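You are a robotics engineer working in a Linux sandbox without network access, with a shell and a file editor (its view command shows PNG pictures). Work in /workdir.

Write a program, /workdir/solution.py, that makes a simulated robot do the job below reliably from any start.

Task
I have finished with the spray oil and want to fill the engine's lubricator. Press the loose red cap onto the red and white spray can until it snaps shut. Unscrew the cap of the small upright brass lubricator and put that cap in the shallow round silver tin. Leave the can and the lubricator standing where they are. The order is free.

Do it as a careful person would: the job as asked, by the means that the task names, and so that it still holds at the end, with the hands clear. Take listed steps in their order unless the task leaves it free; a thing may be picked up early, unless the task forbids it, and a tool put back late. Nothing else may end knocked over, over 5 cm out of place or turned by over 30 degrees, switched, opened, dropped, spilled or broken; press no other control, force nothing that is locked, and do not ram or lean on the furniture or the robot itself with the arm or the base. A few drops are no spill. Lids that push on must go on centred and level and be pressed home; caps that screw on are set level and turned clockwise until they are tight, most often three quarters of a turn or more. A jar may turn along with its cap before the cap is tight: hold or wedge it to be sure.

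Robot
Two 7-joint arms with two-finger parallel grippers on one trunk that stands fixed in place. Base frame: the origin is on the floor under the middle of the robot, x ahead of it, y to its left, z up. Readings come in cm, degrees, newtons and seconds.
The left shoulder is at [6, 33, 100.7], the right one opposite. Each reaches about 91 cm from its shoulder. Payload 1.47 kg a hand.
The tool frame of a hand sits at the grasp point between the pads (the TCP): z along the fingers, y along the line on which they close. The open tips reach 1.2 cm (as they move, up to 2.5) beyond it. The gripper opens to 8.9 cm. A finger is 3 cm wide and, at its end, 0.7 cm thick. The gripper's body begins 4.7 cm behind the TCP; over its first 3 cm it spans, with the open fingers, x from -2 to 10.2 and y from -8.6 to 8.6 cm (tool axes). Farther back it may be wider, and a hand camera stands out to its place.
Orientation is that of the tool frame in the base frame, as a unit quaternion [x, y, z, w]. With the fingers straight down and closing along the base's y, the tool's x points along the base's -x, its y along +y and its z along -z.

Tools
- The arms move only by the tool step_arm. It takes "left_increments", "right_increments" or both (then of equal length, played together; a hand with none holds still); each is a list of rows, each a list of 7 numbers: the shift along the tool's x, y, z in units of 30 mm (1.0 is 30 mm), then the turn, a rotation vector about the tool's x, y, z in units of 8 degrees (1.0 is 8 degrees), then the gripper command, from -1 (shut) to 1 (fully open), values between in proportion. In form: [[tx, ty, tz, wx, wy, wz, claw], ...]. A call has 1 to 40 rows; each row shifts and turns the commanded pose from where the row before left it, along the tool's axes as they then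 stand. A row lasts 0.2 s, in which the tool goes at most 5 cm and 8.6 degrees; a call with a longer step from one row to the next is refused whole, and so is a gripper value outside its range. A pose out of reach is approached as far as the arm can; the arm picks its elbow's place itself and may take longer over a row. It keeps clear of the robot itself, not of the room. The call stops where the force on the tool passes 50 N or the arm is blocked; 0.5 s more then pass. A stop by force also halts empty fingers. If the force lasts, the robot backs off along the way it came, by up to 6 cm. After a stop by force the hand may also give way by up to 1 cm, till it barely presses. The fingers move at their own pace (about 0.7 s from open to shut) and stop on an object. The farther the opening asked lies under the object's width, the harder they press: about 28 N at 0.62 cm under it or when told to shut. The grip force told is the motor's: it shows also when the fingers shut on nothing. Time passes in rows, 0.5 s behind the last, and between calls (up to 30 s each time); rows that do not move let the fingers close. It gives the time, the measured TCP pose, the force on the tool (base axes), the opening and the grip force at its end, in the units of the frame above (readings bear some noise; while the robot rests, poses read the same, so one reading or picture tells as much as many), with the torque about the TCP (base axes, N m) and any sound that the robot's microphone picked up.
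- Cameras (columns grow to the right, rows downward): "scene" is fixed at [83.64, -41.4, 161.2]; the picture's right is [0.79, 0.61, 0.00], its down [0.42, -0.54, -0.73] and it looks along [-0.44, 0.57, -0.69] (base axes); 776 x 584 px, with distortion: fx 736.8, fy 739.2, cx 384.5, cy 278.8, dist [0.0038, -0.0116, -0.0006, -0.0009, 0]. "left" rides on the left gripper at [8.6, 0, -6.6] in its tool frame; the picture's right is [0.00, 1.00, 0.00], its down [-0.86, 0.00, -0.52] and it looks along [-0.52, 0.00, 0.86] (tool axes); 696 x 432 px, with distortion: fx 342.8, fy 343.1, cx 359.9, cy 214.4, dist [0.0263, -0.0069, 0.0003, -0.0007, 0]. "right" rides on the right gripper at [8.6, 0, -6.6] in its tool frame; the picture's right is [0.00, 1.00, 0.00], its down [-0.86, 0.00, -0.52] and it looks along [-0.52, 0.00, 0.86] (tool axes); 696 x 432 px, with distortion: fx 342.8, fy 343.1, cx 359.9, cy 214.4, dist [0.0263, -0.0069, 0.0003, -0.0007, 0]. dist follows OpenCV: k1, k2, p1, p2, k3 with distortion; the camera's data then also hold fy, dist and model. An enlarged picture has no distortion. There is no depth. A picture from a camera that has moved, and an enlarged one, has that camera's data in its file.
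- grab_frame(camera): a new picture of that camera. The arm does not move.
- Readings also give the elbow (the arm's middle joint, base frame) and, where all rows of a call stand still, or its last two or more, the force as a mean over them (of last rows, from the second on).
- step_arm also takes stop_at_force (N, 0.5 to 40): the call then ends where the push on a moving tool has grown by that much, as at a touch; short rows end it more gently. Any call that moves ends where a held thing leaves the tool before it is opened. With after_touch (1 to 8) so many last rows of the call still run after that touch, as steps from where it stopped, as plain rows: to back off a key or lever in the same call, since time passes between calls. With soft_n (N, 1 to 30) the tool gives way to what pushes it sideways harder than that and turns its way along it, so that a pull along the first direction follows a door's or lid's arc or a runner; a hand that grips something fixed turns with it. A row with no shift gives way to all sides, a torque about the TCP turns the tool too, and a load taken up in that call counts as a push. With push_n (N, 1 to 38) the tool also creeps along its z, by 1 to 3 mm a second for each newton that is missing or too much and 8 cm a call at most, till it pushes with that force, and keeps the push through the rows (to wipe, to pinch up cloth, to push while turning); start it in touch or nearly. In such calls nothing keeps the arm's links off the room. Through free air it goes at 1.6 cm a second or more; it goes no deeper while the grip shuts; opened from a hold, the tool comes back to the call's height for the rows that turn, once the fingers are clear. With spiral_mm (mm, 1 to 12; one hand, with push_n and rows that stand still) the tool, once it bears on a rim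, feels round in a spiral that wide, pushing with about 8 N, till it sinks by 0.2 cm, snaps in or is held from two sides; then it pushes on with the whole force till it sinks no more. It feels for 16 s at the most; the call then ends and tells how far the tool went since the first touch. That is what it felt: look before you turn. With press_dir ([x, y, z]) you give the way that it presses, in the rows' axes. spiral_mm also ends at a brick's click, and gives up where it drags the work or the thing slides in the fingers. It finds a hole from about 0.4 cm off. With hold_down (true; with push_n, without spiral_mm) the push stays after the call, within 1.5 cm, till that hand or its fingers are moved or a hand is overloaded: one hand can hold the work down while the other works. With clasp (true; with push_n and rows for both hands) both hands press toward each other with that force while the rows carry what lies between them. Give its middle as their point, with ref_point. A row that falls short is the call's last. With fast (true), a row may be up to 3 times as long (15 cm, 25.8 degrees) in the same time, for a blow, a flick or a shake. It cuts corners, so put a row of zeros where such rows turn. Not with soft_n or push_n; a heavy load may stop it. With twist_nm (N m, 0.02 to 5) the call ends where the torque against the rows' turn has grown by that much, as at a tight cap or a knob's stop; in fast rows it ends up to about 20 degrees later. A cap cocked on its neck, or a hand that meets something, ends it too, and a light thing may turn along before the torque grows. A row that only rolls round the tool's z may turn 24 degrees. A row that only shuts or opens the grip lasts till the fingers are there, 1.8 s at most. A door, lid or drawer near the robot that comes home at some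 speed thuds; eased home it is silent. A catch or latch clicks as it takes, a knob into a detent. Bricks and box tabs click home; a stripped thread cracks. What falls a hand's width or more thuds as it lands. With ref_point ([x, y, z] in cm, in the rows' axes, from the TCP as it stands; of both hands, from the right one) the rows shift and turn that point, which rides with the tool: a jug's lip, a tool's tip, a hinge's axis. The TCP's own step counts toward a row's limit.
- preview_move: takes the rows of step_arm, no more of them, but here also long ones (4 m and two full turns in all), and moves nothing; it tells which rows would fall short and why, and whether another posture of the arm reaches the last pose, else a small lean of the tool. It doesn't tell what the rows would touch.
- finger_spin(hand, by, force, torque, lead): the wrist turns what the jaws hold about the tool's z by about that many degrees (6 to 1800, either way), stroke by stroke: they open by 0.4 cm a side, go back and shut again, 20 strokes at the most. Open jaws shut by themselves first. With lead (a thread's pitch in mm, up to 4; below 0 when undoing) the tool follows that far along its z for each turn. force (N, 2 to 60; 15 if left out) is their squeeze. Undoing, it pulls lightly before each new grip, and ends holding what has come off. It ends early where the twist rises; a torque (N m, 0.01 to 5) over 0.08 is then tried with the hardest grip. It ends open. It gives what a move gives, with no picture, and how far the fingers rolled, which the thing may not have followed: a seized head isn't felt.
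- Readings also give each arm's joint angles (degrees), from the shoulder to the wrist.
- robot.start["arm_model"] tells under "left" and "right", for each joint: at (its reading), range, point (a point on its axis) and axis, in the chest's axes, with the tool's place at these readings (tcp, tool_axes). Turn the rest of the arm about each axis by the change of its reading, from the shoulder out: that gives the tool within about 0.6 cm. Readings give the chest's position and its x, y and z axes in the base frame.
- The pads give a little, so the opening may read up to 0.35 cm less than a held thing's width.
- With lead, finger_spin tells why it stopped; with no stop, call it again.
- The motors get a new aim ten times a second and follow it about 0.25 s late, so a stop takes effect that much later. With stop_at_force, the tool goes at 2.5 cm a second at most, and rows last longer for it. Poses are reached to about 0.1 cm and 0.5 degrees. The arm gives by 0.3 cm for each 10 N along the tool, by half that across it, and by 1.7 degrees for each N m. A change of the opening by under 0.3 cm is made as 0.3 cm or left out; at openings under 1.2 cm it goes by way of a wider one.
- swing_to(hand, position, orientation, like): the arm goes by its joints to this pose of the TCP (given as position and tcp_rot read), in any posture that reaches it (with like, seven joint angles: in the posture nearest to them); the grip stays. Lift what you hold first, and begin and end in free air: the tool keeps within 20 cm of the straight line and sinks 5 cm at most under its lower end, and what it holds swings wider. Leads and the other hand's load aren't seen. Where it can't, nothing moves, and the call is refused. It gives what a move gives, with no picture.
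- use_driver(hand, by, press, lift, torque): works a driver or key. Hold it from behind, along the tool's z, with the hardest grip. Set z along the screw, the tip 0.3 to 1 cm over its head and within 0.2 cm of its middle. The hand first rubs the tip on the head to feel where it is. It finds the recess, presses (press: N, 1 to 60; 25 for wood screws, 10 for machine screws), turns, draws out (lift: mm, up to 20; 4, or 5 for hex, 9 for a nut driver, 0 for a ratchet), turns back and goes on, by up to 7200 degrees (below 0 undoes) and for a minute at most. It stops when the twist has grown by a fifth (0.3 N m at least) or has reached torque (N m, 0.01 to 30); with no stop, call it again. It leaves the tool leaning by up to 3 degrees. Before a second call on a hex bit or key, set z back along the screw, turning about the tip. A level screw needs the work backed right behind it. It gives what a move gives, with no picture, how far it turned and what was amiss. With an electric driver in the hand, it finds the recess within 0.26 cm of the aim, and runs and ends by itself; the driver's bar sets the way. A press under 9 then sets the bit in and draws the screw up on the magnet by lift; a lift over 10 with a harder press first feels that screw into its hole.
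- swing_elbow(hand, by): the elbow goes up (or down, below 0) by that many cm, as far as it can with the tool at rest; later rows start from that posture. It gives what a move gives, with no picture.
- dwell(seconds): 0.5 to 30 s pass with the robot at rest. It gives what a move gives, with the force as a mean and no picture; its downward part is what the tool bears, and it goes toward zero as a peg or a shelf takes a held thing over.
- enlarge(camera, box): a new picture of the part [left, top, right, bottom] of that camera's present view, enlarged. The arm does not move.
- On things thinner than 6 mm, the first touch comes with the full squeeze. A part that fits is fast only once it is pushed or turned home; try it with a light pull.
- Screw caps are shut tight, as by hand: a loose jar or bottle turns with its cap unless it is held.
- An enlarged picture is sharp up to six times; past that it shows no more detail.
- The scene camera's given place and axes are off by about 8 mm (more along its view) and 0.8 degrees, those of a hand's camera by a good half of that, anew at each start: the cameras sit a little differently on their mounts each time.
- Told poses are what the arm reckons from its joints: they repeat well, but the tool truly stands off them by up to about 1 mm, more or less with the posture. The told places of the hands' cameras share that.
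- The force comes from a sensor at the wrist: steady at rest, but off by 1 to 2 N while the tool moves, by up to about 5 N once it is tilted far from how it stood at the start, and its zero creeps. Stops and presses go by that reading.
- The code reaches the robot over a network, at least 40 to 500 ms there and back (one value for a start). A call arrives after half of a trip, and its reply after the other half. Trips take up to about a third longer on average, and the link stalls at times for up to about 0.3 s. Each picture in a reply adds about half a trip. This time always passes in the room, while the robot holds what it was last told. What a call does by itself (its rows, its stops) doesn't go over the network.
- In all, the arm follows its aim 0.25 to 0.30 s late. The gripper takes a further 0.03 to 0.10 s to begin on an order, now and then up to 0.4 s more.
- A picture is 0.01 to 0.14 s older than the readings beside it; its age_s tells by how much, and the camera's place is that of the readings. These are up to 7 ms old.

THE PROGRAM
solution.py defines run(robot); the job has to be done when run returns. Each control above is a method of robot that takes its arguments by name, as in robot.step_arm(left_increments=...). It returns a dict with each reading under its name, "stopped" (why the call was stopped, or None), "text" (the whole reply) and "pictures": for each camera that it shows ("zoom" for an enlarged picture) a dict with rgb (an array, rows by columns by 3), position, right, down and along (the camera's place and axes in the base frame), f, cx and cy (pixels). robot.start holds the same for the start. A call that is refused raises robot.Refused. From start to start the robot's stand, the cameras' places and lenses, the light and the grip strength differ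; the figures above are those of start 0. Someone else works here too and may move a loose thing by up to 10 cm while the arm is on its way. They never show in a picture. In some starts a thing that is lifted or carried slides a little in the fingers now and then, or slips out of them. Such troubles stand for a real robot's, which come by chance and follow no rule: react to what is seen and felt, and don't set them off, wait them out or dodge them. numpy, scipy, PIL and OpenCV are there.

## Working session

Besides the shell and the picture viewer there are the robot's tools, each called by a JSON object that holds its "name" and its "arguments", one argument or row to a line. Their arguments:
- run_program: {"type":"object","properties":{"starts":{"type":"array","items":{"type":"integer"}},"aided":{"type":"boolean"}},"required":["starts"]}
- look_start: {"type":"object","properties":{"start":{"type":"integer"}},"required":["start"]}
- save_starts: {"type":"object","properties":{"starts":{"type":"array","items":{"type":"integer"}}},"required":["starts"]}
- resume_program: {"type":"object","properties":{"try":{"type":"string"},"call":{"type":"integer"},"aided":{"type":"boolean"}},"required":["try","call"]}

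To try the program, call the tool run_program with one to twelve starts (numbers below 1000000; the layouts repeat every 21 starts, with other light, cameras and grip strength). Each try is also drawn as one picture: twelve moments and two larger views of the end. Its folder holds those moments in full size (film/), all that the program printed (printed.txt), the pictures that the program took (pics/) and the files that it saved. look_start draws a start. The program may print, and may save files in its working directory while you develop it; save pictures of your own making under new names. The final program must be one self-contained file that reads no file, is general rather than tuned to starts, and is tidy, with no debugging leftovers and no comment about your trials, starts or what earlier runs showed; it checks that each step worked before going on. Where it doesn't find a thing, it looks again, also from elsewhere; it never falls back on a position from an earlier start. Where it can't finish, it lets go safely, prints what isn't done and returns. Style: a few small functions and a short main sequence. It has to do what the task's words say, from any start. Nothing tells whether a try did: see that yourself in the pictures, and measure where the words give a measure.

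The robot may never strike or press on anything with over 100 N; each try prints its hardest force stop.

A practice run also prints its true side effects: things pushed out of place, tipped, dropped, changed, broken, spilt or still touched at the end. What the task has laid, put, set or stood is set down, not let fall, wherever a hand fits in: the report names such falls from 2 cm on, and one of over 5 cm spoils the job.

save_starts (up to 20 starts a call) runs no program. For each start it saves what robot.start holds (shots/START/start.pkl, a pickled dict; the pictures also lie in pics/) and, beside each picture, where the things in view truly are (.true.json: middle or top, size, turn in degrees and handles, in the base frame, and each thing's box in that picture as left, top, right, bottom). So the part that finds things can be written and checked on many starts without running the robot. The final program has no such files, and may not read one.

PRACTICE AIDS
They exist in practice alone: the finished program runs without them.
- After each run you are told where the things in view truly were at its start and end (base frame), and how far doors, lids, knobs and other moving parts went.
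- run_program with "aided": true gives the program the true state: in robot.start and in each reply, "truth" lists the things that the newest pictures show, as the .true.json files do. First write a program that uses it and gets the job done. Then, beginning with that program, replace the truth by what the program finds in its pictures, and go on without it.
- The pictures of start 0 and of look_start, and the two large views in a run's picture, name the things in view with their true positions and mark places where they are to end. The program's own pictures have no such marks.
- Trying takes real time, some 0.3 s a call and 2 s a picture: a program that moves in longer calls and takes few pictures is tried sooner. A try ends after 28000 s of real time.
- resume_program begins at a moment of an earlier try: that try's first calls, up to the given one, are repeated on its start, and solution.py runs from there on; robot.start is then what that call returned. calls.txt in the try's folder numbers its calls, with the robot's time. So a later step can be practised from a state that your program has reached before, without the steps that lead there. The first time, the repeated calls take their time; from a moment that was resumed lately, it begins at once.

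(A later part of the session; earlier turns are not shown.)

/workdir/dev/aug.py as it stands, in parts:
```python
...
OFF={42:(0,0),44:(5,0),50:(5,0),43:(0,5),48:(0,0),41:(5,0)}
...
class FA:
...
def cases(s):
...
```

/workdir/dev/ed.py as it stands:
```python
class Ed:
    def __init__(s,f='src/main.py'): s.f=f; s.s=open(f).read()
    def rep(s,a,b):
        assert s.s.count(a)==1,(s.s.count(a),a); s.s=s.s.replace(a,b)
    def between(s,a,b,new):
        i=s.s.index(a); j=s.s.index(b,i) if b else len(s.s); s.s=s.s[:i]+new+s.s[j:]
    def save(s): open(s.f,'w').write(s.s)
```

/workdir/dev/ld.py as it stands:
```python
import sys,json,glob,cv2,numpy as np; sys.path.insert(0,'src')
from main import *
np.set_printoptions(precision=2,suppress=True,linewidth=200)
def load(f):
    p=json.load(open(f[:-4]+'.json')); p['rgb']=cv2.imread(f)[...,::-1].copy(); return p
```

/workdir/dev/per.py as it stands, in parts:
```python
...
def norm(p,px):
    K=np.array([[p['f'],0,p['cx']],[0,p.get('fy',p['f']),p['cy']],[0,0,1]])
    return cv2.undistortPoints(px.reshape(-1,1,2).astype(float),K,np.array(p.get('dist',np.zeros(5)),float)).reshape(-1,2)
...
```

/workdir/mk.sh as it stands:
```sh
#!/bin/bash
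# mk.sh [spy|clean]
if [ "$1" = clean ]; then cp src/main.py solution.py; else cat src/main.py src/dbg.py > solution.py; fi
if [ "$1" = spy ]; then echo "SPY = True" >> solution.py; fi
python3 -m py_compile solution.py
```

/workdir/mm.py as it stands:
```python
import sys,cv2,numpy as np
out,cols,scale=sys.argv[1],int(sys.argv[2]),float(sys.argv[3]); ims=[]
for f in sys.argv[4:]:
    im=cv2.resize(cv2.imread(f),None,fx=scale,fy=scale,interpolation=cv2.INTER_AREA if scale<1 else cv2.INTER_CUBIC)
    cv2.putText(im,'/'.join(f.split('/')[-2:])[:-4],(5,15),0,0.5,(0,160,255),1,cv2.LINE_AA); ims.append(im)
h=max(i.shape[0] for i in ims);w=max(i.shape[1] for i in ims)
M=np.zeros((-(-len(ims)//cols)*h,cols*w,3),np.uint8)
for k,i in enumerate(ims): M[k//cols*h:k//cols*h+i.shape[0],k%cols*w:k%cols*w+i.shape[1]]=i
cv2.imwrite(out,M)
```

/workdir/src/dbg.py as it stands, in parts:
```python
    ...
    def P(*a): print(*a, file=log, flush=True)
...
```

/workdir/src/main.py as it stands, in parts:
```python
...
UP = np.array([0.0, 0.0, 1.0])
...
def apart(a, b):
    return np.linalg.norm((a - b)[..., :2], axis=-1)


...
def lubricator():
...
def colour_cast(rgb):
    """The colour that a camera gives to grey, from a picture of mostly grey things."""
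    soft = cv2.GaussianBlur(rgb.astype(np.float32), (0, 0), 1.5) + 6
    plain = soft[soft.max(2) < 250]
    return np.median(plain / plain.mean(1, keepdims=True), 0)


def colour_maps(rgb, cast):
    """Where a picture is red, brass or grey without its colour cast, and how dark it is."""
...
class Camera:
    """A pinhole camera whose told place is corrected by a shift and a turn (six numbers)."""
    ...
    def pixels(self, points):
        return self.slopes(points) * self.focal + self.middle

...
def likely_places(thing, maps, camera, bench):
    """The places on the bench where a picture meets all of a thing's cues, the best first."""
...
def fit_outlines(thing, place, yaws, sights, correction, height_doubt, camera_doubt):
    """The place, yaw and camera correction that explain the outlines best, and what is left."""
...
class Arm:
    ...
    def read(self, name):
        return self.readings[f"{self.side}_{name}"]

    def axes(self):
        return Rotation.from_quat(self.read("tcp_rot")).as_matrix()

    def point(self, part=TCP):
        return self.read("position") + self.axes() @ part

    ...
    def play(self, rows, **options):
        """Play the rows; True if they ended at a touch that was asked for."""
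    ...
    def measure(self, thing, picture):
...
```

```bash
cd /workdir && a=runs/027_start42/pics; b=runs/027_start44/pics; python3 mm.py m.png 4 0.55 $a/082_zoom.png $a/086_zoom.png $a/089_zoom.png $a/126_zoom.png $b/087_zoom.png $b/266_zoom.png $b/265_left.png $b/274_zoom.png; cat > dev/cue.py <<'EOF'
from ld import *
def cues(t,f,cast,at=None):
    p=load(f); cam=Camera(p,np.zeros(6)); maps=colour_maps(p['rgb'],cast)
    L=likely_places(t,maps,cam,88.); at=L[0][0] if at is None else at
    tw=(cam.origin-at)*(1,1,0); tw/=np.linalg.norm(tw); fr=np.stack([tw,np.cross(UP,tw),UP])
    print(f,L[:2])
    for n,i,o in t.cues:
        S=lambda P: map_coordinates(maps[n].T,cam.pixels(at+P@fr).T,order=1,cval=np.nan)
        r=S(i)-(0 if o is None else S(o)); print('  ',n,r.round(1),np.nan_to_num(r).clip(0,1).mean().round(2))
if __name__=='__main__':
    for s,t,n in ((44,silver_tin,266),(42,silver_tin,274),(44,lubricator,87),(42,lubricator,82)):
        d=f'runs/027_start{s}/pics'
        cues(t(),f'{d}/{n:03d}_zoom.png',colour_cast(load(d+'/000_left.png')['rgb']))
EOF
python3 dev/cue.py
```

```text
runs/027_start44/pics/266_zoom.png [(array([74.42, 20.91, 88.  ]), np.float64(0.639890159573569))]
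   dark [2.7 2.7 2.6 3.1 3.  3.1 3.  2.9 2.6 1.8 1.  0.9 0.7 0.3 0.6 0.6 1. ] 0.89
   dim [3.4 3.9 4.2 4.5 4.9 5.4 4.9 4.3 2.8 2.1 1.4 1.1 0.5] 0.96
   dim [-1.3 -0.2  0.1  0.8  1.   1.5  1.2  1.7  1.8  2.4  2.6  2.4  2.5] 0.76
   dim [6.2 7.8 8.4 2.4 4.  3.1] 1.0
   grey [1. 1. 1. 1. 1. 1. 1. 1. 1. 1. 1. 1. 1.] 1.0
   grey [1. 1. 1. 1. 1. 1. 1. 1. 1. 1. 1. 1. 1.] 1.0
runs/027_start42/pics/274_zoom.png [(array([69.63, 20.94, 88.  ]), np.float64(0.6614031701676847))]
   dark [2.9 2.8 3.2 3.1 3.1 3.1 3.1 3.  2.3 1.3 0.8 0.9 0.9 0.6 0.5 0.2 0.1] 0.83
   dim [4.  4.4 4.6 5.3 5.8 5.8 5.4 3.7 2.3 1.3 1.8 1.  0.6] 0.97
   dim [-0.9 -0.   0.3  1.5  1.5  2.1  2.2  2.4  2.7  3.2  3.1  3.   2.8] 0.79
   dim [ 5.8  8.6  8.3  0.3  0.1 -0.5] 0.58
   grey [1. 1. 1. 1. 1. 1. 1. 1. 1. 1. 1. 1. 1.] 1.0
   grey [1. 1. 1. 1. 1. 1. 1. 1. 1. 1. 1. 1. 1.] 1.0
runs/027_start44/pics/087_zoom.png [(array([62.01, 15.43, 88.  ]), np.float64(0.8592784458345104))]
   brass [0. 1. 1. 1. 1. 1. 1. 1. 1.] 0.89
   brass [1.  1.  1.  1.  1.  1.  1.  1.  1.  1.  1.  1.  0.9] 0.99
   brass [0.9 1.  1.  1.  1.  1.  1.  1.  1.  1.  1.  1.  1. ] 0.99
runs/027_start42/pics/082_zoom.png [(array([57.74, 15.25, 88.  ]), np.float64(0.8013219157434577))]
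   brass [0. 1. 1. 1. 1. 1. 1. 1. 1.] 0.89
   brass [1. 1. 1. 1. 1. 1. 1. 1. 1. 1. 1. 1. 1.] 1.0
   brass [1. 1. 1. 1. 1. 1. 1. 1. 1. 0. 0. 1. 1.] 0.85
```

View /workdir/m.png

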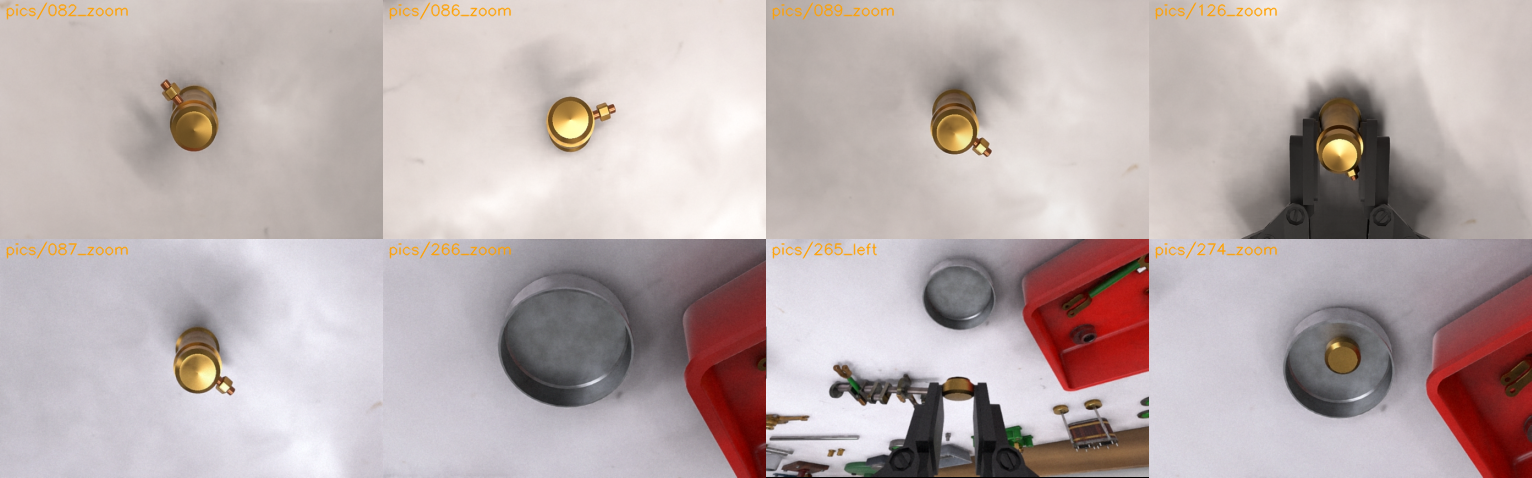

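```bash
cd /workdir && python3 - <<'EOF'
import sys; sys.path.insert(0,'dev')
from ed import Ed
e=Ed()
e.rep('from scipy.ndimage import label, map_coordinates','from scipy.ndimage import binary_fill_holes, label, map_coordinates')
e.rep('''    maps = {"red": (r - g > 0.25 * r) & (g - b < 0.5 * (r - g)) & (r > 35),
            "brass": (g - b > 0.24 * g) & (r >= g) & (g - b > 0.3 * (r - g)) & (r > 30),
''','''    brass = (g - b > 0.24 * g) & (r >= g) & (g - b > 0.3 * (r - g)) & (r > 30)
    maps = {"red": (r - g > 0.25 * r) & (g - b < 0.5 * (r - g)) & (r > 35),
            "brass": binary_fill_holes(brass),    # glare leaves holes in it
''')
e.save()
EOF
time OMP_NUM_THREADS=1 python3 dev/aug.py '[42,44]' lubricator,brass_cap
```

```text
lubricator 16
   base     wide min 0.48 false max 0.64 zoom min 0.80 ok 16/16 shift 0.00
   orange   wide min 0.40 false max 0.50 zoom min 0.80 ok 16/16 shift 0.12
   orange2  wide min 0.37 false max 0.53 zoom min 0.80 ok 16/16 shift 0.12
   blue     wide min 0.40 false max 0.74 zoom min 0.80 ok 16/16 shift 0.10
   green    wide min 0.44 false max 0.51 zoom min 0.80 ok 16/16 shift 0.06
   mag      wide min 0.44 false max 0.73 zoom min 0.80 ok 16/16 shift 0.06
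   dark     wide min 0.45 false max 0.45 zoom min 0.85 ok 16/16 shift 0.07
   bright   wide min 0.33 false max 0.54 zoom min 0.80 ok 16/16 shift 0.13
   vbright  wide min 0.00 false max 0.54 zoom min 0.75 ok 16/16 shift 0.14
   blur     wide min 0.47 false max 0.54 zoom min 0.89 ok 16/16 shift 0.25
   noise    wide min 0.50 false max 0.47 zoom min 0.89 ok 16/16 shift 0.08
   pale     wide min 0.00 false max 0.00 zoom min 0.56 ok 16/16 shift 0.87
   vivid    wide min 0.85 false max 0.54 zoom min 1.00 ok 16/16 shift 0.21
   gam      wide min 0.85 false max 0.53 zoom min 0.92 ok 16/16 shift 0.16
   gam2     wide min 0.00 false max 0.50 zoom min 0.82 ok 16/16 shift 0.30
brass_cap 2
   base     wide min 1.00 false max 0.88 zoom min 1.00 ok 2/2 shift 0.00
   orange   wide min 1.00 false max 0.91 zoom min 1.00 ok 2/2 shift 0.31
   orange2  wide min 1.00 false max 0.91 zoom min 1.00 ok 2/2 shift 0.29
   blue     wide min 1.00 false max 0.91 zoom min 1.00 ok 2/2 shift 0.12
   green    wide min 1.00 false max 0.88 zoom min 1.00 ok 2/2 shift 0.11
   mag      wide min 1.00 false max 0.88 zoom min 1.00 ok 2/2 shift 0.10
   dark     wide min 1.00 false max 0.86 zoom min 1.00 ok 2/2 shift 0.32
   bright   wide min 1.00 false max 0.91 zoom min 1.00 ok 2/2 shift 0.19
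   vbright  wide min 1.00 false max 0.91 zoom min 1.00 ok 2/2 shift 0.15
   blur     wide min 1.00 false max 0.95 zoom min 1.00 ok 2/2 shift 0.10
   noise    wide min 1.00 false max 0.92 zoom min 1.00 ok 2/2 shift 0.91
   pale     wide min 1.00 false max 0.87 zoom min 1.00 ok 2/2 shift 0.60
   vivid    wide min 1.00 false max 0.97 zoom min 1.00 ok 2/2 shift 1.09
   gam      wide min 1.00 false max 0.96 zoom min 1.00 ok 2/2 shift 0.28
   gam2     wide min 1.00 false max 0.84 zoom min 1.00 ok 2/2 shift 0.31
real	0m51.884s
user	1m37.909s
sys	0m3.294s
```

```bash
cd /workdir && cat > dev/sat.py <<'EOF'
from ld import *
out=[]
for s in (40,41,44,47,49,50):
    d=f'runs/027_start{s}/pics'; cast=colour_cast(load(d+'/000_left.png')['rgb'])
    o={40:(5,0),41:(5,0),44:(5,0),47:(5,0),49:(0,5),50:(5,0)}[s]; at=np.array([57.5+o[0],15+o[1],88])
    row=[]
    for f in sorted(glob.glob(d+'/*_left.png'))[1:]:
        p=load(f); cam=Camera(p,np.zeros(6)); px=cam.pixels(at+2*UP)
        if abs(px[0]-360)>60 or not 60<px[1]<170 or np.linalg.norm(cam.origin-at)>36: continue
        m=colour_maps(p['rgb'],cast); x,y=px.astype(int)
        sl=np.s_[y-30:y+30,x-30:x+30]
        soft=cv2.GaussianBlur(p['rgb'].astype(np.float32),(0,0),.8)+6; bo=soft>252; soft/=cast; soft=np.where(bo,soft.max(2,keepdims=True),soft)
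        q=(soft[...,1]-soft[...,2])/soft[...,1]
        v=np.dstack([(q>.12),(q>.18),m['brass']>0])[sl]*255
        row.append(np.vstack([p['rgb'][sl][...,::-1],v[...,::-1]]).astype(np.uint8))
    row=(row+[row[0]*0]*8)[:8]; out.append(np.hstack(row))
cv2.imwrite('m.png',cv2.resize(np.hstack([np.vstack(out[:3]),np.vstack(out[3:])]),None,fx=1.6,fy=1.6,interpolation=cv2.INTER_NEAREST))
EOF
python3 dev/sat.py
```

```text
(no output)
```

View /workdir/m.png

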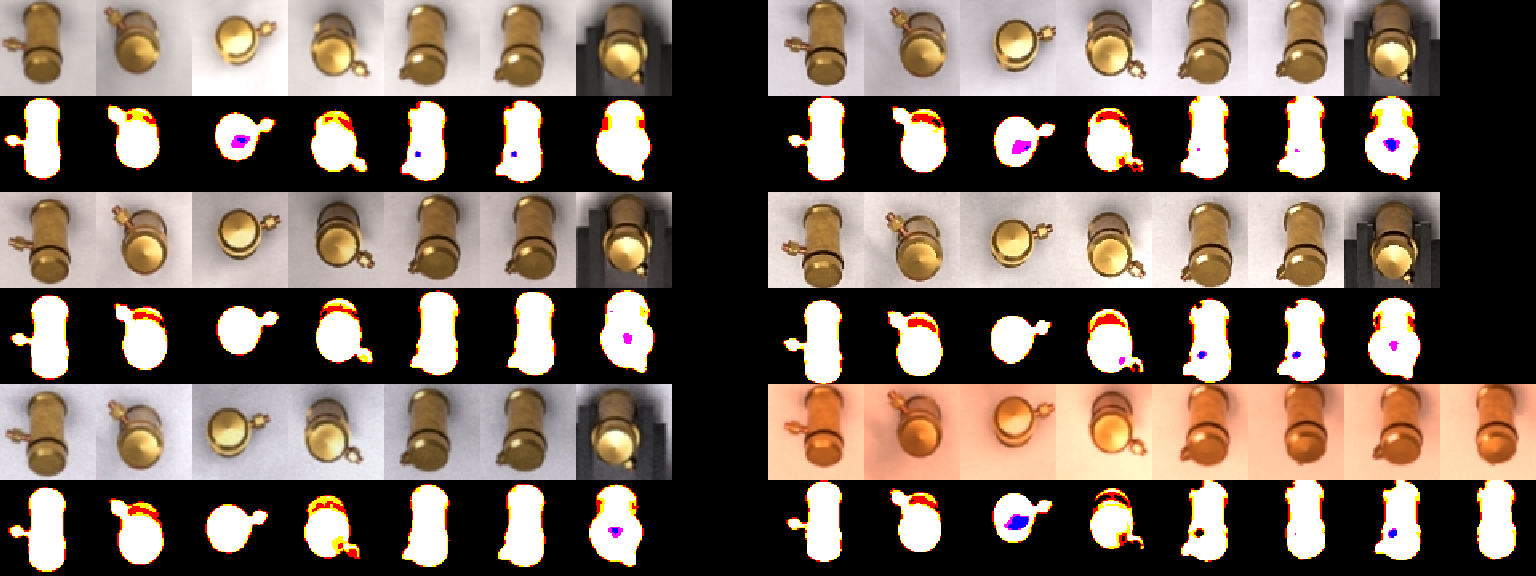

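```bash
cd /workdir && cat > dev/cal.py <<'EOF'
import aug
from aug import *
import main
OFF.update({40:(5,0),45:(0,0),46:(0,5),47:(5,0),49:(0,5),51:(0,0)})
src=open('src/main.py').read()
def variant(th):
    g={}; exec(src.replace('g - b > 0.24 * g','g - b > %s * g'%th),g); return g['colour_maps']
def f(a):
    s,th=a; main.colour_maps=variant(th)
    C=[c for c in cases(s) if c[4] is lubricator][1:6]
    a=FA(); a.cast=colour_cast(load(f'runs/027_start{s}/pics/000_left.png')['rgb']); a.correction=np.zeros(6); a.bench=88.
    t=lubricator(); S=[a.measure(t,load(c[3])) for c in C]
    w=[max([sc for p,sc in likely_places(t,main.colour_maps(load(c[2])['rgb'],a.cast),Camera(load(c[2]),a.correction),88.) if apart(p,c[5])<2.5],default=0) for c in C]
    p,y,c,m=fit_outlines(t,t.at,[t.yaw],S,np.zeros(6),5,.45)
    return np.r_[p-C[0][5],m*10,min(w)]
if __name__=='__main__':
    for th in (.24,.19,.15):
        R=np.array(Pool(2).map(f,[(s,th) for s in range(40,52)]))
        print(th,'mean',R.mean(0).round(3).tolist(),'sd',R.std(0).round(3).tolist(),'min',R.min(0),'max',R.max(0))
EOF
time OMP_NUM_THREADS=1 python3 dev/cal.py
```

```text
0.24 mean [-0.002, 0.056, -0.016, 0.163, 0.62] sd [0.09, 0.113, 0.049, 0.024, 0.093] min [-0.15 -0.12 -0.09  0.13  0.39] max [0.14 0.25 0.06 0.21 0.74]
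0.19 mean [-0.003, 0.056, -0.015, 0.145, 0.756] sd [0.091, 0.114, 0.047, 0.026, 0.088] min [-0.15 -0.13 -0.08  0.11  0.57] max [0.14 0.25 0.06 0.21 0.89]
0.15 mean [-0.003, 0.057, -0.013, 0.143, 0.892] sd [0.092, 0.114, 0.045, 0.024, 0.069] min [-0.15 -0.12 -0.08  0.1   0.69] max [0.14 0.25 0.06 0.19 0.92]
real	0m33.615s
user	1m2.375s
sys	0m3.314s
```

```bash
cd /workdir && sed -i 's/g - b > 0.24 \* g/g - b > 0.17 * g/' src/main.py && ./mk.sh && python3 mm.py m.png 4 0.45 $(for s in 40 41 42 43 44 45 46 47 48 49 51; do ls runs/027_start$s/pics/*zoom.png | tail -1; done); grep -c . runs/027_start*/printed.txt
```

```text
runs/027_start40/printed.txt:0
runs/027_start41/printed.txt:0
runs/027_start42/printed.txt:0
runs/027_start43/printed.txt:0
runs/027_start44/printed.txt:0
runs/027_start45/printed.txt:0
runs/027_start46/printed.txt:0
runs/027_start47/printed.txt:0
runs/027_start48/printed.txt:0
runs/027_start49/printed.txt:0
runs/027_start50/printed.txt:7
runs/027_start51/printed.txt:0
```

View /workdir/m.png

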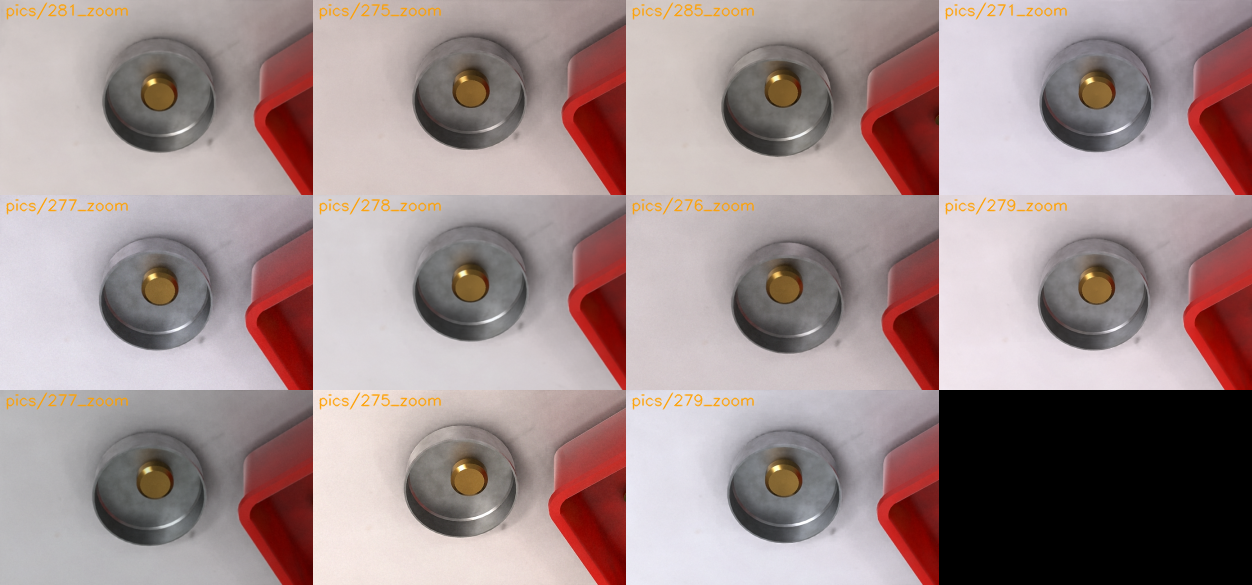

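{"name": "run_program", "arguments": {
  "starts": [50,52,53,54,55,56,57,58,59,60,61,23]
}}

```text
start 50: the program ran to its end; ended at 340 s after 245 calls; force stops 0; side effects: none; picture: runs/029_start50/film.png
truly, at the start (base frame, cm): penetrating oil can middle [62.5, -5.0, 96.1], turned -90.0 degrees; brass lubricator middle [62.5, 14.4, 89.7], turned -90.0 degrees; lid middle [64.0, -17.0, 90.3], turned -90.0 degrees; lubricator cap middle [62.5, 15.0, 91.8], turned -90.0 degrees
truly, at the end (base frame, cm): penetrating oil can middle [62.6, -5.0, 96.1], turned -90.0 degrees; brass lubricator middle [62.6, 14.5, 89.7], turned -96.0 degrees; lid middle [62.6, -5.0, 103.3], turned -90.0 degrees

start 52: the program ran to its end; ended at 331 s after 246 calls; force stops 0; side effects: none; picture: runs/029_start52/film.png
truly, at the start (base frame, cm): penetrating oil can middle [57.5, 0.0, 96.1], turned -90.0 degrees; brass lubricator middle [57.5, 19.4, 89.7], turned -90.0 degrees; lid middle [59.0, -12.0, 90.3], turned -90.0 degrees; lubricator cap middle [57.5, 20.0, 91.8], turned -90.0 degrees
truly, at the end (base frame, cm): penetrating oil can middle [57.4, -0.1, 96.1], turned -90.0 degrees; brass lubricator middle [57.4, 19.8, 89.7], turned -96.0 degrees; lid middle [57.4, -0.1, 103.3], turned -91.0 degrees; lubricator cap middle [69.2, 26.2, 88.6], turned -7.0 degrees; 5 BA spanner middle [70.0, -33.0, 88.1], turned -20.0 degrees; nut tin middle [69.6, 26.0, 88.8], turned -90.0 degrees; 7 BA spanner middle [70.5, -36.5, 88.1], turned -8.0 degrees; oil brush middle [60.5, -58.5, 88.5], turned -78.0 degrees; second big end nut middle [73.9, 38.3, 88.9], turned -76.0 degrees

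start 53: the program ran to its end; ended at 374 s after 248 calls; force stops 0; side effects: none; picture: runs/029_start53/film.png
truly, at the start (base frame, cm): penetrating oil can middle [62.5, -5.0, 96.1], turned -90.0 degrees; brass lubricator middle [62.5, 14.4, 89.7], turned -90.0 degrees; lubricator cap middle [62.5, 15.0, 91.8], turned -90.0 degrees; lid middle [64.0, -17.0, 90.3], turned -90.0 degrees
truly, at the end (base frame, cm): penetrating oil can middle [62.4, -5.1, 96.1], turned -90.0 degrees; brass lubricator middle [62.8, 14.6, 89.7], turned -96.0 degrees; lid middle [62.4, -5.1, 103.3], turned -91.0 degrees

start 54: the program ran to its end; ended at 412 s after 274 calls; force stops 0; side effects: none; picture: runs/029_start54/film.png
truly, at the start (base frame, cm): penetrating oil can middle [57.5, 0.0, 96.1], turned -90.0 degrees; brass lubricator middle [57.5, 19.4, 89.7], turned -90.0 degrees; lid middle [59.0, -12.0, 90.3], turned -90.0 degrees; lubricator cap middle [57.5, 20.0, 91.8], turned -90.0 degrees
truly, at the end (base frame, cm): penetrating oil can middle [57.5, -0.1, 96.1], turned -90.0 degrees; brass lubricator middle [57.6, 19.5, 89.7], turned -97.0 degrees; lid middle [57.5, -0.1, 103.3], turned -91.0 degrees; lubricator cap middle [69.3, 26.1, 88.6], turned -4.0 degrees; 5 BA spanner middle [70.0, -33.0, 88.1], turned -20.0 degrees; nut tin middle [69.5, 26.0, 88.8], turned -90.0 degrees; 7 BA spanner middle [70.5, -36.5, 88.1], turned -8.0 degrees; oil brush middle [60.5, -58.5, 88.5], turned -78.0 degrees; second big end nut middle [73.9, 38.3, 88.9], turned -76.0 degrees
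Trouble: a thing has slipped out of the fingers

start 55: the program ran to its end; ended at 352 s after 245 calls; force stops 0; side effects: none; picture: runs/029_start55/film.png
truly, at the start (base frame, cm): penetrating oil can middle [62.5, -5.0, 96.1], turned -90.0 degrees; brass lubricator middle [62.5, 14.4, 89.7], turned -90.0 degrees; lubricator cap middle [62.5, 15.0, 91.8], turned -90.0 degrees; lid middle [64.0, -17.0, 90.3], turned -90.0 degrees
truly, at the end (base frame, cm): penetrating oil can middle [62.4, -5.2, 96.1], turned -91.0 degrees; brass lubricator middle [62.6, 14.6, 89.7], turned -97.0 degrees; lid middle [62.4, -5.2, 103.3], turned -91.0 degrees

start 56: the program ran to its end; ended at 339 s after 245 calls; force stops 0; side effects: none; picture: runs/029_start56/film.png
truly, at the start (base frame, cm): penetrating oil can middle [57.5, 0.0, 96.1], turned -90.0 degrees; brass lubricator middle [57.5, 19.4, 89.7], turned -90.0 degrees; lid middle [59.0, -12.0, 90.3], turned -90.0 degrees; lubricator cap middle [57.5, 20.0, 91.8], turned -90.0 degrees
truly, at the end (base frame, cm): penetrating oil can middle [57.6, -0.1, 96.1], turned -91.0 degrees; brass lubricator middle [57.6, 19.5, 89.7], turned -96.0 degrees; lid middle [57.6, -0.1, 103.3], turned -91.0 degrees; 5 BA spanner middle [70.0, -33.0, 88.1], turned -20.0 degrees; lubricator cap middle [69.7, 25.9, 88.6], turned -6.0 degrees; nut tin middle [69.6, 25.9, 88.8], turned -90.0 degrees; 7 BA spanner middle [70.5, -36.5, 88.1], turned -8.0 degrees; oil brush middle [60.5, -58.5, 88.5], turned -78.0 degrees; second big end nut middle [73.9, 38.3, 88.9], turned -76.0 degrees

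start 57: the program ran to its end; ended at 467 s after 273 calls; force stops 0; side effects: none; picture: runs/029_start57/film.png
truly, at the start (base frame, cm): penetrating oil can middle [62.5, -5.0, 96.1], turned -90.0 degrees; brass lubricator middle [62.5, 14.4, 89.7], turned -90.0 degrees; lubricator cap middle [62.5, 15.0, 91.8], turned -90.0 degrees; lid middle [64.0, -17.0, 90.3], turned -90.0 degrees
truly, at the end (base frame, cm): penetrating oil can middle [62.4, -5.1, 96.1], turned -90.0 degrees; brass lubricator middle [62.4, 14.7, 89.7], turned -95.0 degrees; lid middle [62.4, -5.1, 103.3], turned -90.0 degrees
truly, parts that move: pump strap liner turns from 0 (shut) to 360 (open) degrees: 0 at the start, 0 to 0 on the way, 0 at the end
Trouble: the red cap has not snapped on

start 58: the program ran to its end; ended at 362 s after 246 calls; force stops 0; side effects: none; picture: runs/029_start58/film.png
truly, at the start (base frame, cm): penetrating oil can middle [62.5, -5.0, 96.1], turned -90.0 degrees; brass lubricator middle [62.5, 14.4, 89.7], turned -90.0 degrees; lid middle [64.0, -17.0, 90.3], turned -90.0 degrees; lubricator cap middle [62.5, 15.0, 91.8], turned -90.0 degrees
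truly, at the end (base frame, cm): penetrating oil can middle [62.5, -5.0, 96.1], turned -90.0 degrees; brass lubricator middle [62.6, 14.6, 89.7], turned -96.0 degrees; lid middle [62.5, -5.0, 103.3], turned -90.0 degrees

start 59: the program ran to its end; ended at 323 s after 244 calls; force stops 0; side effects: none; picture: runs/029_start59/film.png
truly, at the start (base frame, cm): penetrating oil can middle [62.5, -5.0, 96.1], turned -90.0 degrees; brass lubricator middle [62.5, 14.4, 89.7], turned -90.0 degrees; lubricator cap middle [62.5, 15.0, 91.8], turned -90.0 degrees; lid middle [64.0, -17.0, 90.3], turned -90.0 degrees
truly, at the end (base frame, cm): penetrating oil can middle [62.5, -5.0, 96.1], turned -91.0 degrees; brass lubricator middle [62.5, 14.6, 89.7], turned -98.0 degrees; lid middle [62.5, -5.0, 103.3], turned -91.0 degrees

start 60: the program ran to its end; ended at 404 s after 249 calls; force stops 0; side effects: none; picture: runs/029_start60/film.png
truly, at the start (base frame, cm): penetrating oil can middle [62.5, -5.0, 96.1], turned -90.0 degrees; brass lubricator middle [62.5, 14.4, 89.7], turned -90.0 degrees; lid middle [64.0, -17.0, 90.3], turned -90.0 degrees; lubricator cap middle [62.5, 15.0, 91.8], turned -90.0 degrees
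truly, at the end (base frame, cm): penetrating oil can middle [62.5, -5.0, 96.1], turned -90.0 degrees; brass lubricator middle [62.5, 14.6, 89.7], turned -95.0 degrees; lid middle [62.5, -5.0, 103.3], turned -90.0 degrees
truly, parts that move: pump strap liner turns from 0 (shut) to 360 (open) degrees: 0 at the start, 0 to 0 on the way, 0 at the end

start 61: the program ran to its end; ended at 350 s after 246 calls; force stops 0; side effects: none; picture: runs/029_start61/film.png
truly, at the start (base frame, cm): penetrating oil can middle [62.5, -5.0, 96.1], turned -90.0 degrees; brass lubricator middle [62.5, 14.4, 89.7], turned -90.0 degrees; lubricator cap middle [62.5, 15.0, 91.8], turned -90.0 degrees
truly, at the end (base frame, cm): penetrating oil can middle [62.6, -5.0, 96.1], turned -90.0 degrees; brass lubricator middle [62.5, 14.5, 89.7], turned -96.0 degrees; lid middle [62.6, -5.0, 103.3], turned -91.0 degrees

start 23: the program ran to its end; ended at 374 s after 244 calls; force stops 0; side effects: none; picture: runs/029_start23/film.png
truly, at the start (base frame, cm): penetrating oil can middle [62.5, -5.0, 96.1], turned -90.0 degrees; brass lubricator middle [62.5, 14.4, 89.7], turned -90.0 degrees; lubricator cap middle [62.5, 15.0, 91.8], turned -90.0 degrees
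truly, at the end (base frame, cm): penetrating oil can middle [62.5, -4.9, 96.1], turned -90.0 degrees; brass lubricator middle [62.7, 14.7, 89.7], turned -97.0 degrees; lid middle [62.5, -4.9, 103.3], turned -91.0 degrees
```

```bash
cd /workdir; echo 57; grep -n -A42 -m1 put_red runs/029_start57/log.txt | cut -c1-175 | grep -v withdraw; echo 54;  grep -n -B4 -A40 -m1 "left the tool\|held thing" runs/029_start54/log.txt | cut -c1-175 | grep -v "withdraw r"
```

```text
57
29:62 put_red_cap_on r n6 [ 64.17 -17.07 110.72] [-125.  110.] F[0.4, 0.2, 0.0] Mz0.02 g5.88 J122   
30-64 put_red_cap_on r n4 [ 62.76  -5.1  110.97] [-125.  110.] F[0.3, -0.6, -0.2] Mz0.03 g5.88 J133   
31-66 put_red_cap_on r n1 [ 62.63  -5.06 108.36] [-125.  110.] F[0.3, -0.2, -0.2] Mz0.03 g5.88 J132   
32-70 put_red_cap_on r n22 [ 62.76  -4.94 104.27] [-125.  110.] F[1.0, 0.5, 0.4] Mz0.03 g6.48 J130 STOP stopped in row 19 (right hand): the force on the tool change  
33-74 put_red_cap_on r n16 [ 62.73  -5.   103.27] [-125.  110.] F[0.3, -0.6, 1.3] Mz0.04 g6.48 J130 STOP stopped in row 13 (right hand): the force on the tool change  
34-75 put_red_cap_on r n1 [ 62.64  -5.06 103.16] [-125.  110.] F[0.3, -0.4, -0.2] Mz0.02 g8.88 J130   
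35-76 press_red_cap_home r n3 [ 62.68  -5.02 110.86] [-125.  110.] F[0.4, 0.5, -0.6] Mz0.01 g8.88 J134   
36-78 press_red_cap_home r n1 [ 62.72  -5.14 110.93] [-125.  110.] F[0.3, -0.4, -0.1] Mz0.03 g8.88 J134   
37-79 press_red_cap_home r n1 [ 62.69  -5.11 110.98] [-125.  110.] F[0.4, -0.4, 0.1] Mz0.03 g1.96 J134   
38-80 press_red_cap_home r n1 [ 63.05  -4.55 109.83] [-125.  110.] F[0.2, -0.4, 0.2] Mz0.03 g1.96 J134   
39-83 press_red_cap_home r n10 [ 63.11  -4.57 108.69] [-125.  110.] F[-0.1, -0.4, 0.7] Mz0.02 g1.96 J134 STOP stopped in row 7 (right hand): the force on the tool changed  
40-86 press_red_cap_home r n22 [ 63.16  -4.57 108.65] [-125.  111.] F[0.4, 0.0, 2.9] Mz0.02 g1.96 J133 STOP stopped in row 14 (right hand): the force on the tool change  
41-88 press_red_cap_home r n1 [ 63.07  -4.54 110.39] [-125.  110.] F[0.1, -0.3, -0.3] Mz0.0 g1.96 J134   
46-95 search r n1 [ 40.05 -34.01 117.96] [-125.   90.] F[0.0, -0.3, 0.0] Mz0.0 g3.96 J147   
47-104 search r n40 [ 40.06 -34.05 117.93] [155.  90.] F[0.3, -0.1, -0.2] Mz0.0 g3.96 J-86   
48-106 search r n6 [ 48.06 -17.99 119.74] [165. 100.] F[-0.3, -0.9, -0.5] Mz0.01 g3.96 J-99   
49-   measure spray can [1.0] True [62.59 -5.04 87.89] 143 misfit 0.005
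50-111 locate r n6 [ 40.05 -33.9  117.89] [155.  90.] F[0.1, -0.3, -0.3] Mz-0.01 g3.96 J-86   
51-120 locate r n40 [ 40.04 -33.77 117.84] [-118.   90.] F[-0.5, 0.0, -0.1] Mz-0.01 g3.96 J141   
52-122 locate r n1 [ 40.04 -34.02 117.82] [-125.   90.] F[0.0, -0.2, -0.4] Mz0.0 g3.96 J147   
53-125 locate r n9 [ 58.72 -10.46 110.97] [-125.  110.] F[0.7, -0.2, -0.1] Mz0.04 g3.96 J134   
54-   measure spray can [1.0] True [62.68 -5.2  87.89] 144 misfit 0.003
55-129 press_red_cap_home r n2 [ 62.75  -5.28 110.96] [-125.  110.] F[1.1, -0.6, 0.6] Mz0.07 g3.96 J133   
56-130 press_red_cap_home r n1 [ 62.72  -5.25 110.93] [-125.  110.] F[0.4, -0.2, 0.0] Mz0.02 g1.96 J133   
57-131 press_red_cap_home r n1 [ 63.05  -4.65 109.91] [-125.  110.] F[0.6, -0.5, 0.0] Mz0.04 g1.96 J133   
58-134 press_red_cap_home r n10 [ 63.04  -4.65 108.67] [-125.  110.] F[0.4, -0.2, 0.6] Mz0.03 g1.96 J132 STOP stopped in row 7 (right hand): the force on the tool changed  
59-137 press_red_cap_home r n22 [ 63.24  -4.51 108.56] [-125.  112.] F[0.2, 0.8, 2.1] Mz0.0 g1.96 J132 STOP stopped in row 13 (right hand): the force on the tool change snap 
60-138 press_red_cap_home r n1 [ 63.22  -4.52 110.38] [-125.  112.] F[0.1, -0.6, -0.3] Mz0.03 g1.96 J133  snap 
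61-140 locate r n3 [ 58.91 -10.72 110.92] [-125.  110.] F[0.2, -0.7, -0.1] Mz0.02 g1.96 J134  snap 
62-   measure spray can [1.0] True [62.68 -5.21 87.89] 0 misfit 0.004
67-151 search l n6 [ 48.04  18.12 120.07] [195. 100.] F[-0.3, 0.0, 0.0] Mz0.0 g8.88 J-138   
68-   measure tin [1.0] True [75.4  21.11 88.  ] 0 misfit 0.004
69-155 search l n1 [ 48.06  17.86 119.83] [195. 100.] F[0.0, -0.2, 0.0] Mz0.01 g8.88 J-139   
70-   measure lubricator [1.0] True [62.8  15.04 88.46] 270 misfit 0.009
71-159 locate l n4 [ 52.84  12.26 111.11] [195. 120.] F[-0.4, -0.2, 0.1] Mz0.0 g8.88 J-119   
54
25-42 pick_up_red_cap r n2 [ 59.04 -12.04 111.05] [-125.  110.] F[0.1, 0.4, 0.9] Mz-0.02 g8.88 J138   
26-44 pick_up_red_cap r n5 [ 59.01 -11.97  96.57] [-125.  110.] F[-0.3, 0.7, 1.1] Mz-0.03 g8.88 J131   
27-50 pick_up_red_cap r n21 [ 58.97 -11.93  91.34] [-125.  110.] F[-0.2, 0.7, 0.8] Mz-0.02 g8.88 J127   
28-51 pick_up_red_cap r n1 [ 58.98 -11.96  91.41] [-125.  110.] F[0.0, 0.3, 1.5] Mz0.0 g5.92 J127   
29:53 put_red_cap_on r n6 [ 58.95 -11.94 105.44] [-125.  110.] F[0.1, 0.1, 0.8] Mz0.01 g0.0 J136 STOP stopped in row 5 (right hand): the held thing left the tool;  
30-54 withdraw l n1 [ 39.96  34.01 117.97] [205.  90.] F[-0.4, -0.3, 0.0] Mz-0.01 g8.88 J-140   
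31-55 withdraw l n1 [ 39.96  34.01 117.97] [205.  90.] F[-0.3, -0.4, -0.1] Mz-0.01 g8.88 J-140   
35-62 search r n1 [ 39.93 -34.11 118.03] [-125.   90.] F[0.2, 0.0, 0.4] Mz0.0 g2.0 J131   
36-71 search r n40 [ 39.97 -34.11 118.04] [148.  90.] F[0.3, 0.0, 0.3] Mz0.0 g2.0 J-108   
37-72 search r n1 [ 39.94 -34.09 118.05] [155.  90.] F[0.8, 0.3, 0.2] Mz0.0 g2.0 J-114   
38-74 search r n6 [ 48.08 -18.09 119.95] [165. 100.] F[0.7, 0.1, 0.1] Mz-0.01 g2.0 J-118   
39-   measure spray can [1.0, 0.36] True [57.43  0.23 88.01] 71 misfit 0.006
40-77 locate r n6 [ 39.99 -33.95 117.91] [156.  90.] F[-0.1, 0.0, 0.5] Mz0.0 g2.0 J-114   
41-86 locate r n40 [ 40.11 -33.9  117.97] [-118.   90.] F[0.4, 0.3, 0.4] Mz0.01 g2.0 J124   
42-87 locate r n1 [ 40.08 -33.95 117.92] [-125.   90.] F[-0.1, -0.3, 0.2] Mz0.0 g2.0 J131   
43-90 locate r n10 [ 53.73  -5.33 111.18] [-125.  110.] F[-0.1, -0.2, 1.1] Mz0.0 g2.0 J148   
44-   measure spray can [1.0] True [57.58  0.03 88.01] 9 misfit 0.009
45-95 pick_up_red_cap r n1 [ 53.64  -5.26 111.04] [-125.  110.] F[-0.1, 0.3, 0.8] Mz0.0 g8.88 J148   
46-96 locate r n4 [ 55.71 -16.67 111.02] [-125.  110.] F[0.1, 0.6, 1.5] Mz0.0 g8.88 J134   
47-   measure red cap [1.0] True [ 58.22 -13.12  88.01] 1 misfit 0.008
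48-99 pick_up_red_cap r n2 [ 58.31 -13.09 111.  ] [-125.  110.] F[0.1, -0.1, 0.9] Mz0.02 g8.88 J137   
49-100 pick_up_red_cap r n5 [ 58.17 -13.12  96.47] [-125.  110.] F[0.1, 0.6, 0.8] Mz-0.01 g8.88 J130   
50-105 pick_up_red_cap r n20 [ 58.24 -13.08  91.58] [-125.  110.] F[0.1, 0.4, 1.0] Mz0.0 g8.88 J126   
51-107 pick_up_red_cap r n1 [ 58.32 -13.02  91.72] [-125.  110.] F[0.0, 0.4, 3.3] Mz0.01 g5.92 J126   
52-109 put_red_cap_on r n6 [ 58.25 -12.99 110.9 ] [-125.  110.] F[0.4, 0.2, 0.4] Mz0.01 g5.92 J137   
53-111 put_red_cap_on r n4 [ 57.53  -0.04 111.11] [-125.  110.] F[0.0, 0.2, 0.7] Mz0.0 g5.92 J151   
54-112 put_red_cap_on r n1 [ 57.55   0.   108.55] [-125.  110.] F[0.1, 0.7, 0.3] Mz-0.01 g6.31 J151   
55-116 put_red_cap_on r n23 [ 57.63   0.03 104.75] [-125.  110.] F[0.1, 0.3, 1.9] Mz0.0 g6.48 J150 STOP stopped in row 18 (right hand): the force on the tool change  
56-119 put_red_cap_on r n17 [ 57.66   0.1  104.29] [-125.  111.] F[0.1, 0.7, -1.2] Mz0.0 g6.48 J149 STOP stopped in row 10 (right hand): the force on the tool change snap 
57-120 put_red_cap_on r n1 [ 57.61   0.03 104.5 ] [-125.  110.] F[0.0, 0.4, 1.1] Mz-0.01 g8.88 J149  snap 
58-122 locate r n2 [ 57.6    0.08 110.98] [-125.  110.] F[-0.2, 0.6, 0.7] Mz-0.01 g8.88 J152  snap 
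59-124 locate r n2 [ 53.81  -5.29 111.04] [-125.  110.] F[-0.3, 0.4, 0.9] Mz-0.02 g8.88 J148  snap 
60-   measure spray can [1.0] True [57.59 -0.04 88.01] 145 misfit 0.006
61-126 withdraw l n1 [ 39.98  33.97 117.98] [205.  90.] F[-0.2, -0.4, -0.4] Mz0.01 g8.88 J-140   
62-127 withdraw l n1 [ 39.98  33.97 117.98] [205.  90.] F[-0.3, -0.4, -0.3] Mz0.01 g8.88 J-140   
65-133 search l n6 [ 48.1   18.02 120.13] [195. 100.] F[-0.5, 0.2, -0.5] Mz-0.01 g8.88 J-139   
66-   measure tin [1.0] True [69.7 25.9 88. ] 0 misfit 0.006
67-136 search l n1 [ 47.94  18.02 119.99] [195. 100.] F[-0.4, -0.5, -0.2] Mz0.02 g8.88 J-139   
68-   measure lubricator [1.0] True [56.94 19.79 88.71] 269 misfit 0.014
69-138 locate l n3 [ 47.19  17.1  111.05] [195. 120.] F[-0.8, -0.2, -0.4] Mz0.02 g8.88 J-119   
```

```bash
cd /workdir && sed -n '33,60p' runs/029_start57/calls.txt | tr '\n' ';'; echo; sed -n '1,28p' runs/029_start57/log.txt | grep -E "measure|CAL|pick_up" | cut -c1-160; cat > dev/x5.py <<'EOF'

def run(robot):
    np.set_printoptions(precision=2, suppress=True, linewidth=200)
    R = dict(robot.start); R.update(robot.dwell(seconds=0.5)); robot.start.update(R)
    robot.start["pictures"] = {s: robot.grab_frame(camera=s)["pictures"][s] for s in ("right",)}
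    a = Arm(robot, "right", R); a.claw = -1.0
    def truth():
        T = {t['name']: t for c in ("right", "scene") for t in robot.grab_frame(camera=c).get("truth", [])}
        print('   ', a.point(), a.read('finger_gap'), [(T[n]['centre'], T[n]['tilt']) for n in ("lid", "penetrating oil can") if n in T], a.heard)
    truth()
    p = a.point()
    for i in range(14):
        a.play([[*((-0.15 * UP) @ a.axes() / 3), 0, 0, 0, -1.0]]); print(a.read('force'), a.read('moment'), end=''); truth()
        if 'snap' in a.heard: break
EOF
cat src/main.py dev/x5.py > solution.py
```

```text
33 48.2 s enlarge;34 50.4 s step_arm;35 52.4 s step_arm;36 52.8 s grab_frame;37 58.0 s step_arm;38 60.0 s step_arm;39 62.0 s step_arm;40 62.3 s grab_frame;41 64.5 s step_arm;42 65.7 s step_arm;43 70.4 s step_arm;44 73.8 s step_arm;45 75.1 s step_arm;46 76.5 s step_arm;47 77.6 s step_arm;48 79.3 s step_arm;49 80.5 s step_arm;50 82.8 s step_arm;51 86.3 s step_arm;52 87.5 s step_arm;53 88.6 s step_arm;54 89.6 s step_arm;55 90.9 s step_arm;56 94.0 s step_arm;57 95.1 s step_arm;58 103.9 s step_arm;59 106.0 s step_arm;60 106.3 s grab_frame;
   measure spray can [1.0, 0.36] True [62.97 -5.23 87.88] 280 misfit 0.007
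   measure red cap [1.0] True [ 64.64 -17.31  87.4 ] 292 misfit 0.007
   measure red cap [1.0] True [ 64.56 -17.35  87.54] 294 misfit 0.006
   measure red cap [1.0] True [ 64.22 -17.34  87.48] 10 misfit 0.006
   measure red cap [1.0] True [ 64.02 -17.11  87.37] 7 misfit 0.006
   measure red cap [1.0] True [ 64.02 -16.88  87.41] -8 misfit 0.010
   measure red cap [1.0] True [ 64.48 -16.81  87.56] -3 misfit 0.008
   CAL [ 64.14 -17.13  87.89] 0.38172815194899323 [ 0.05  0.1  -0.5   0.19  0.08 -0.04] 0.02076230159756487
   measure spray can [1.0] True [62.7  -5.07 87.89] 1 misfit 0.003
45 pick_up_red_cap r n1 [ 59.16 -10.64 110.84] [-125.  110.] F[0.2, -0.3, 0.4] Mz0.02 g8.88 J134   
   measure red cap [1.0] True [ 64.16 -17.11  87.89] 217 misfit 0.005
50 pick_up_red_cap r n2 [ 64.15 -17.15 110.9 ] [-125.  110.] F[0.5, -0.5, 0.6] Mz0.03 g8.88 J122   
52 pick_up_red_cap r n5 [ 64.23 -17.09  96.32] [-125.  110.] F[-0.1, 0.1, 0.5] Mz-0.01 g8.88 J112   
58 pick_up_red_cap r n20 [ 64.14 -17.16  91.47] [-125.  110.] F[0.4, -0.3, 0.5] Mz0.03 g8.88 J108   
60 pick_up_red_cap r n1 [ 64.14 -17.15  91.51] [-125.  110.] F[0.2, 0.2, 2.7] Mz0.02 g5.92 J108   
```

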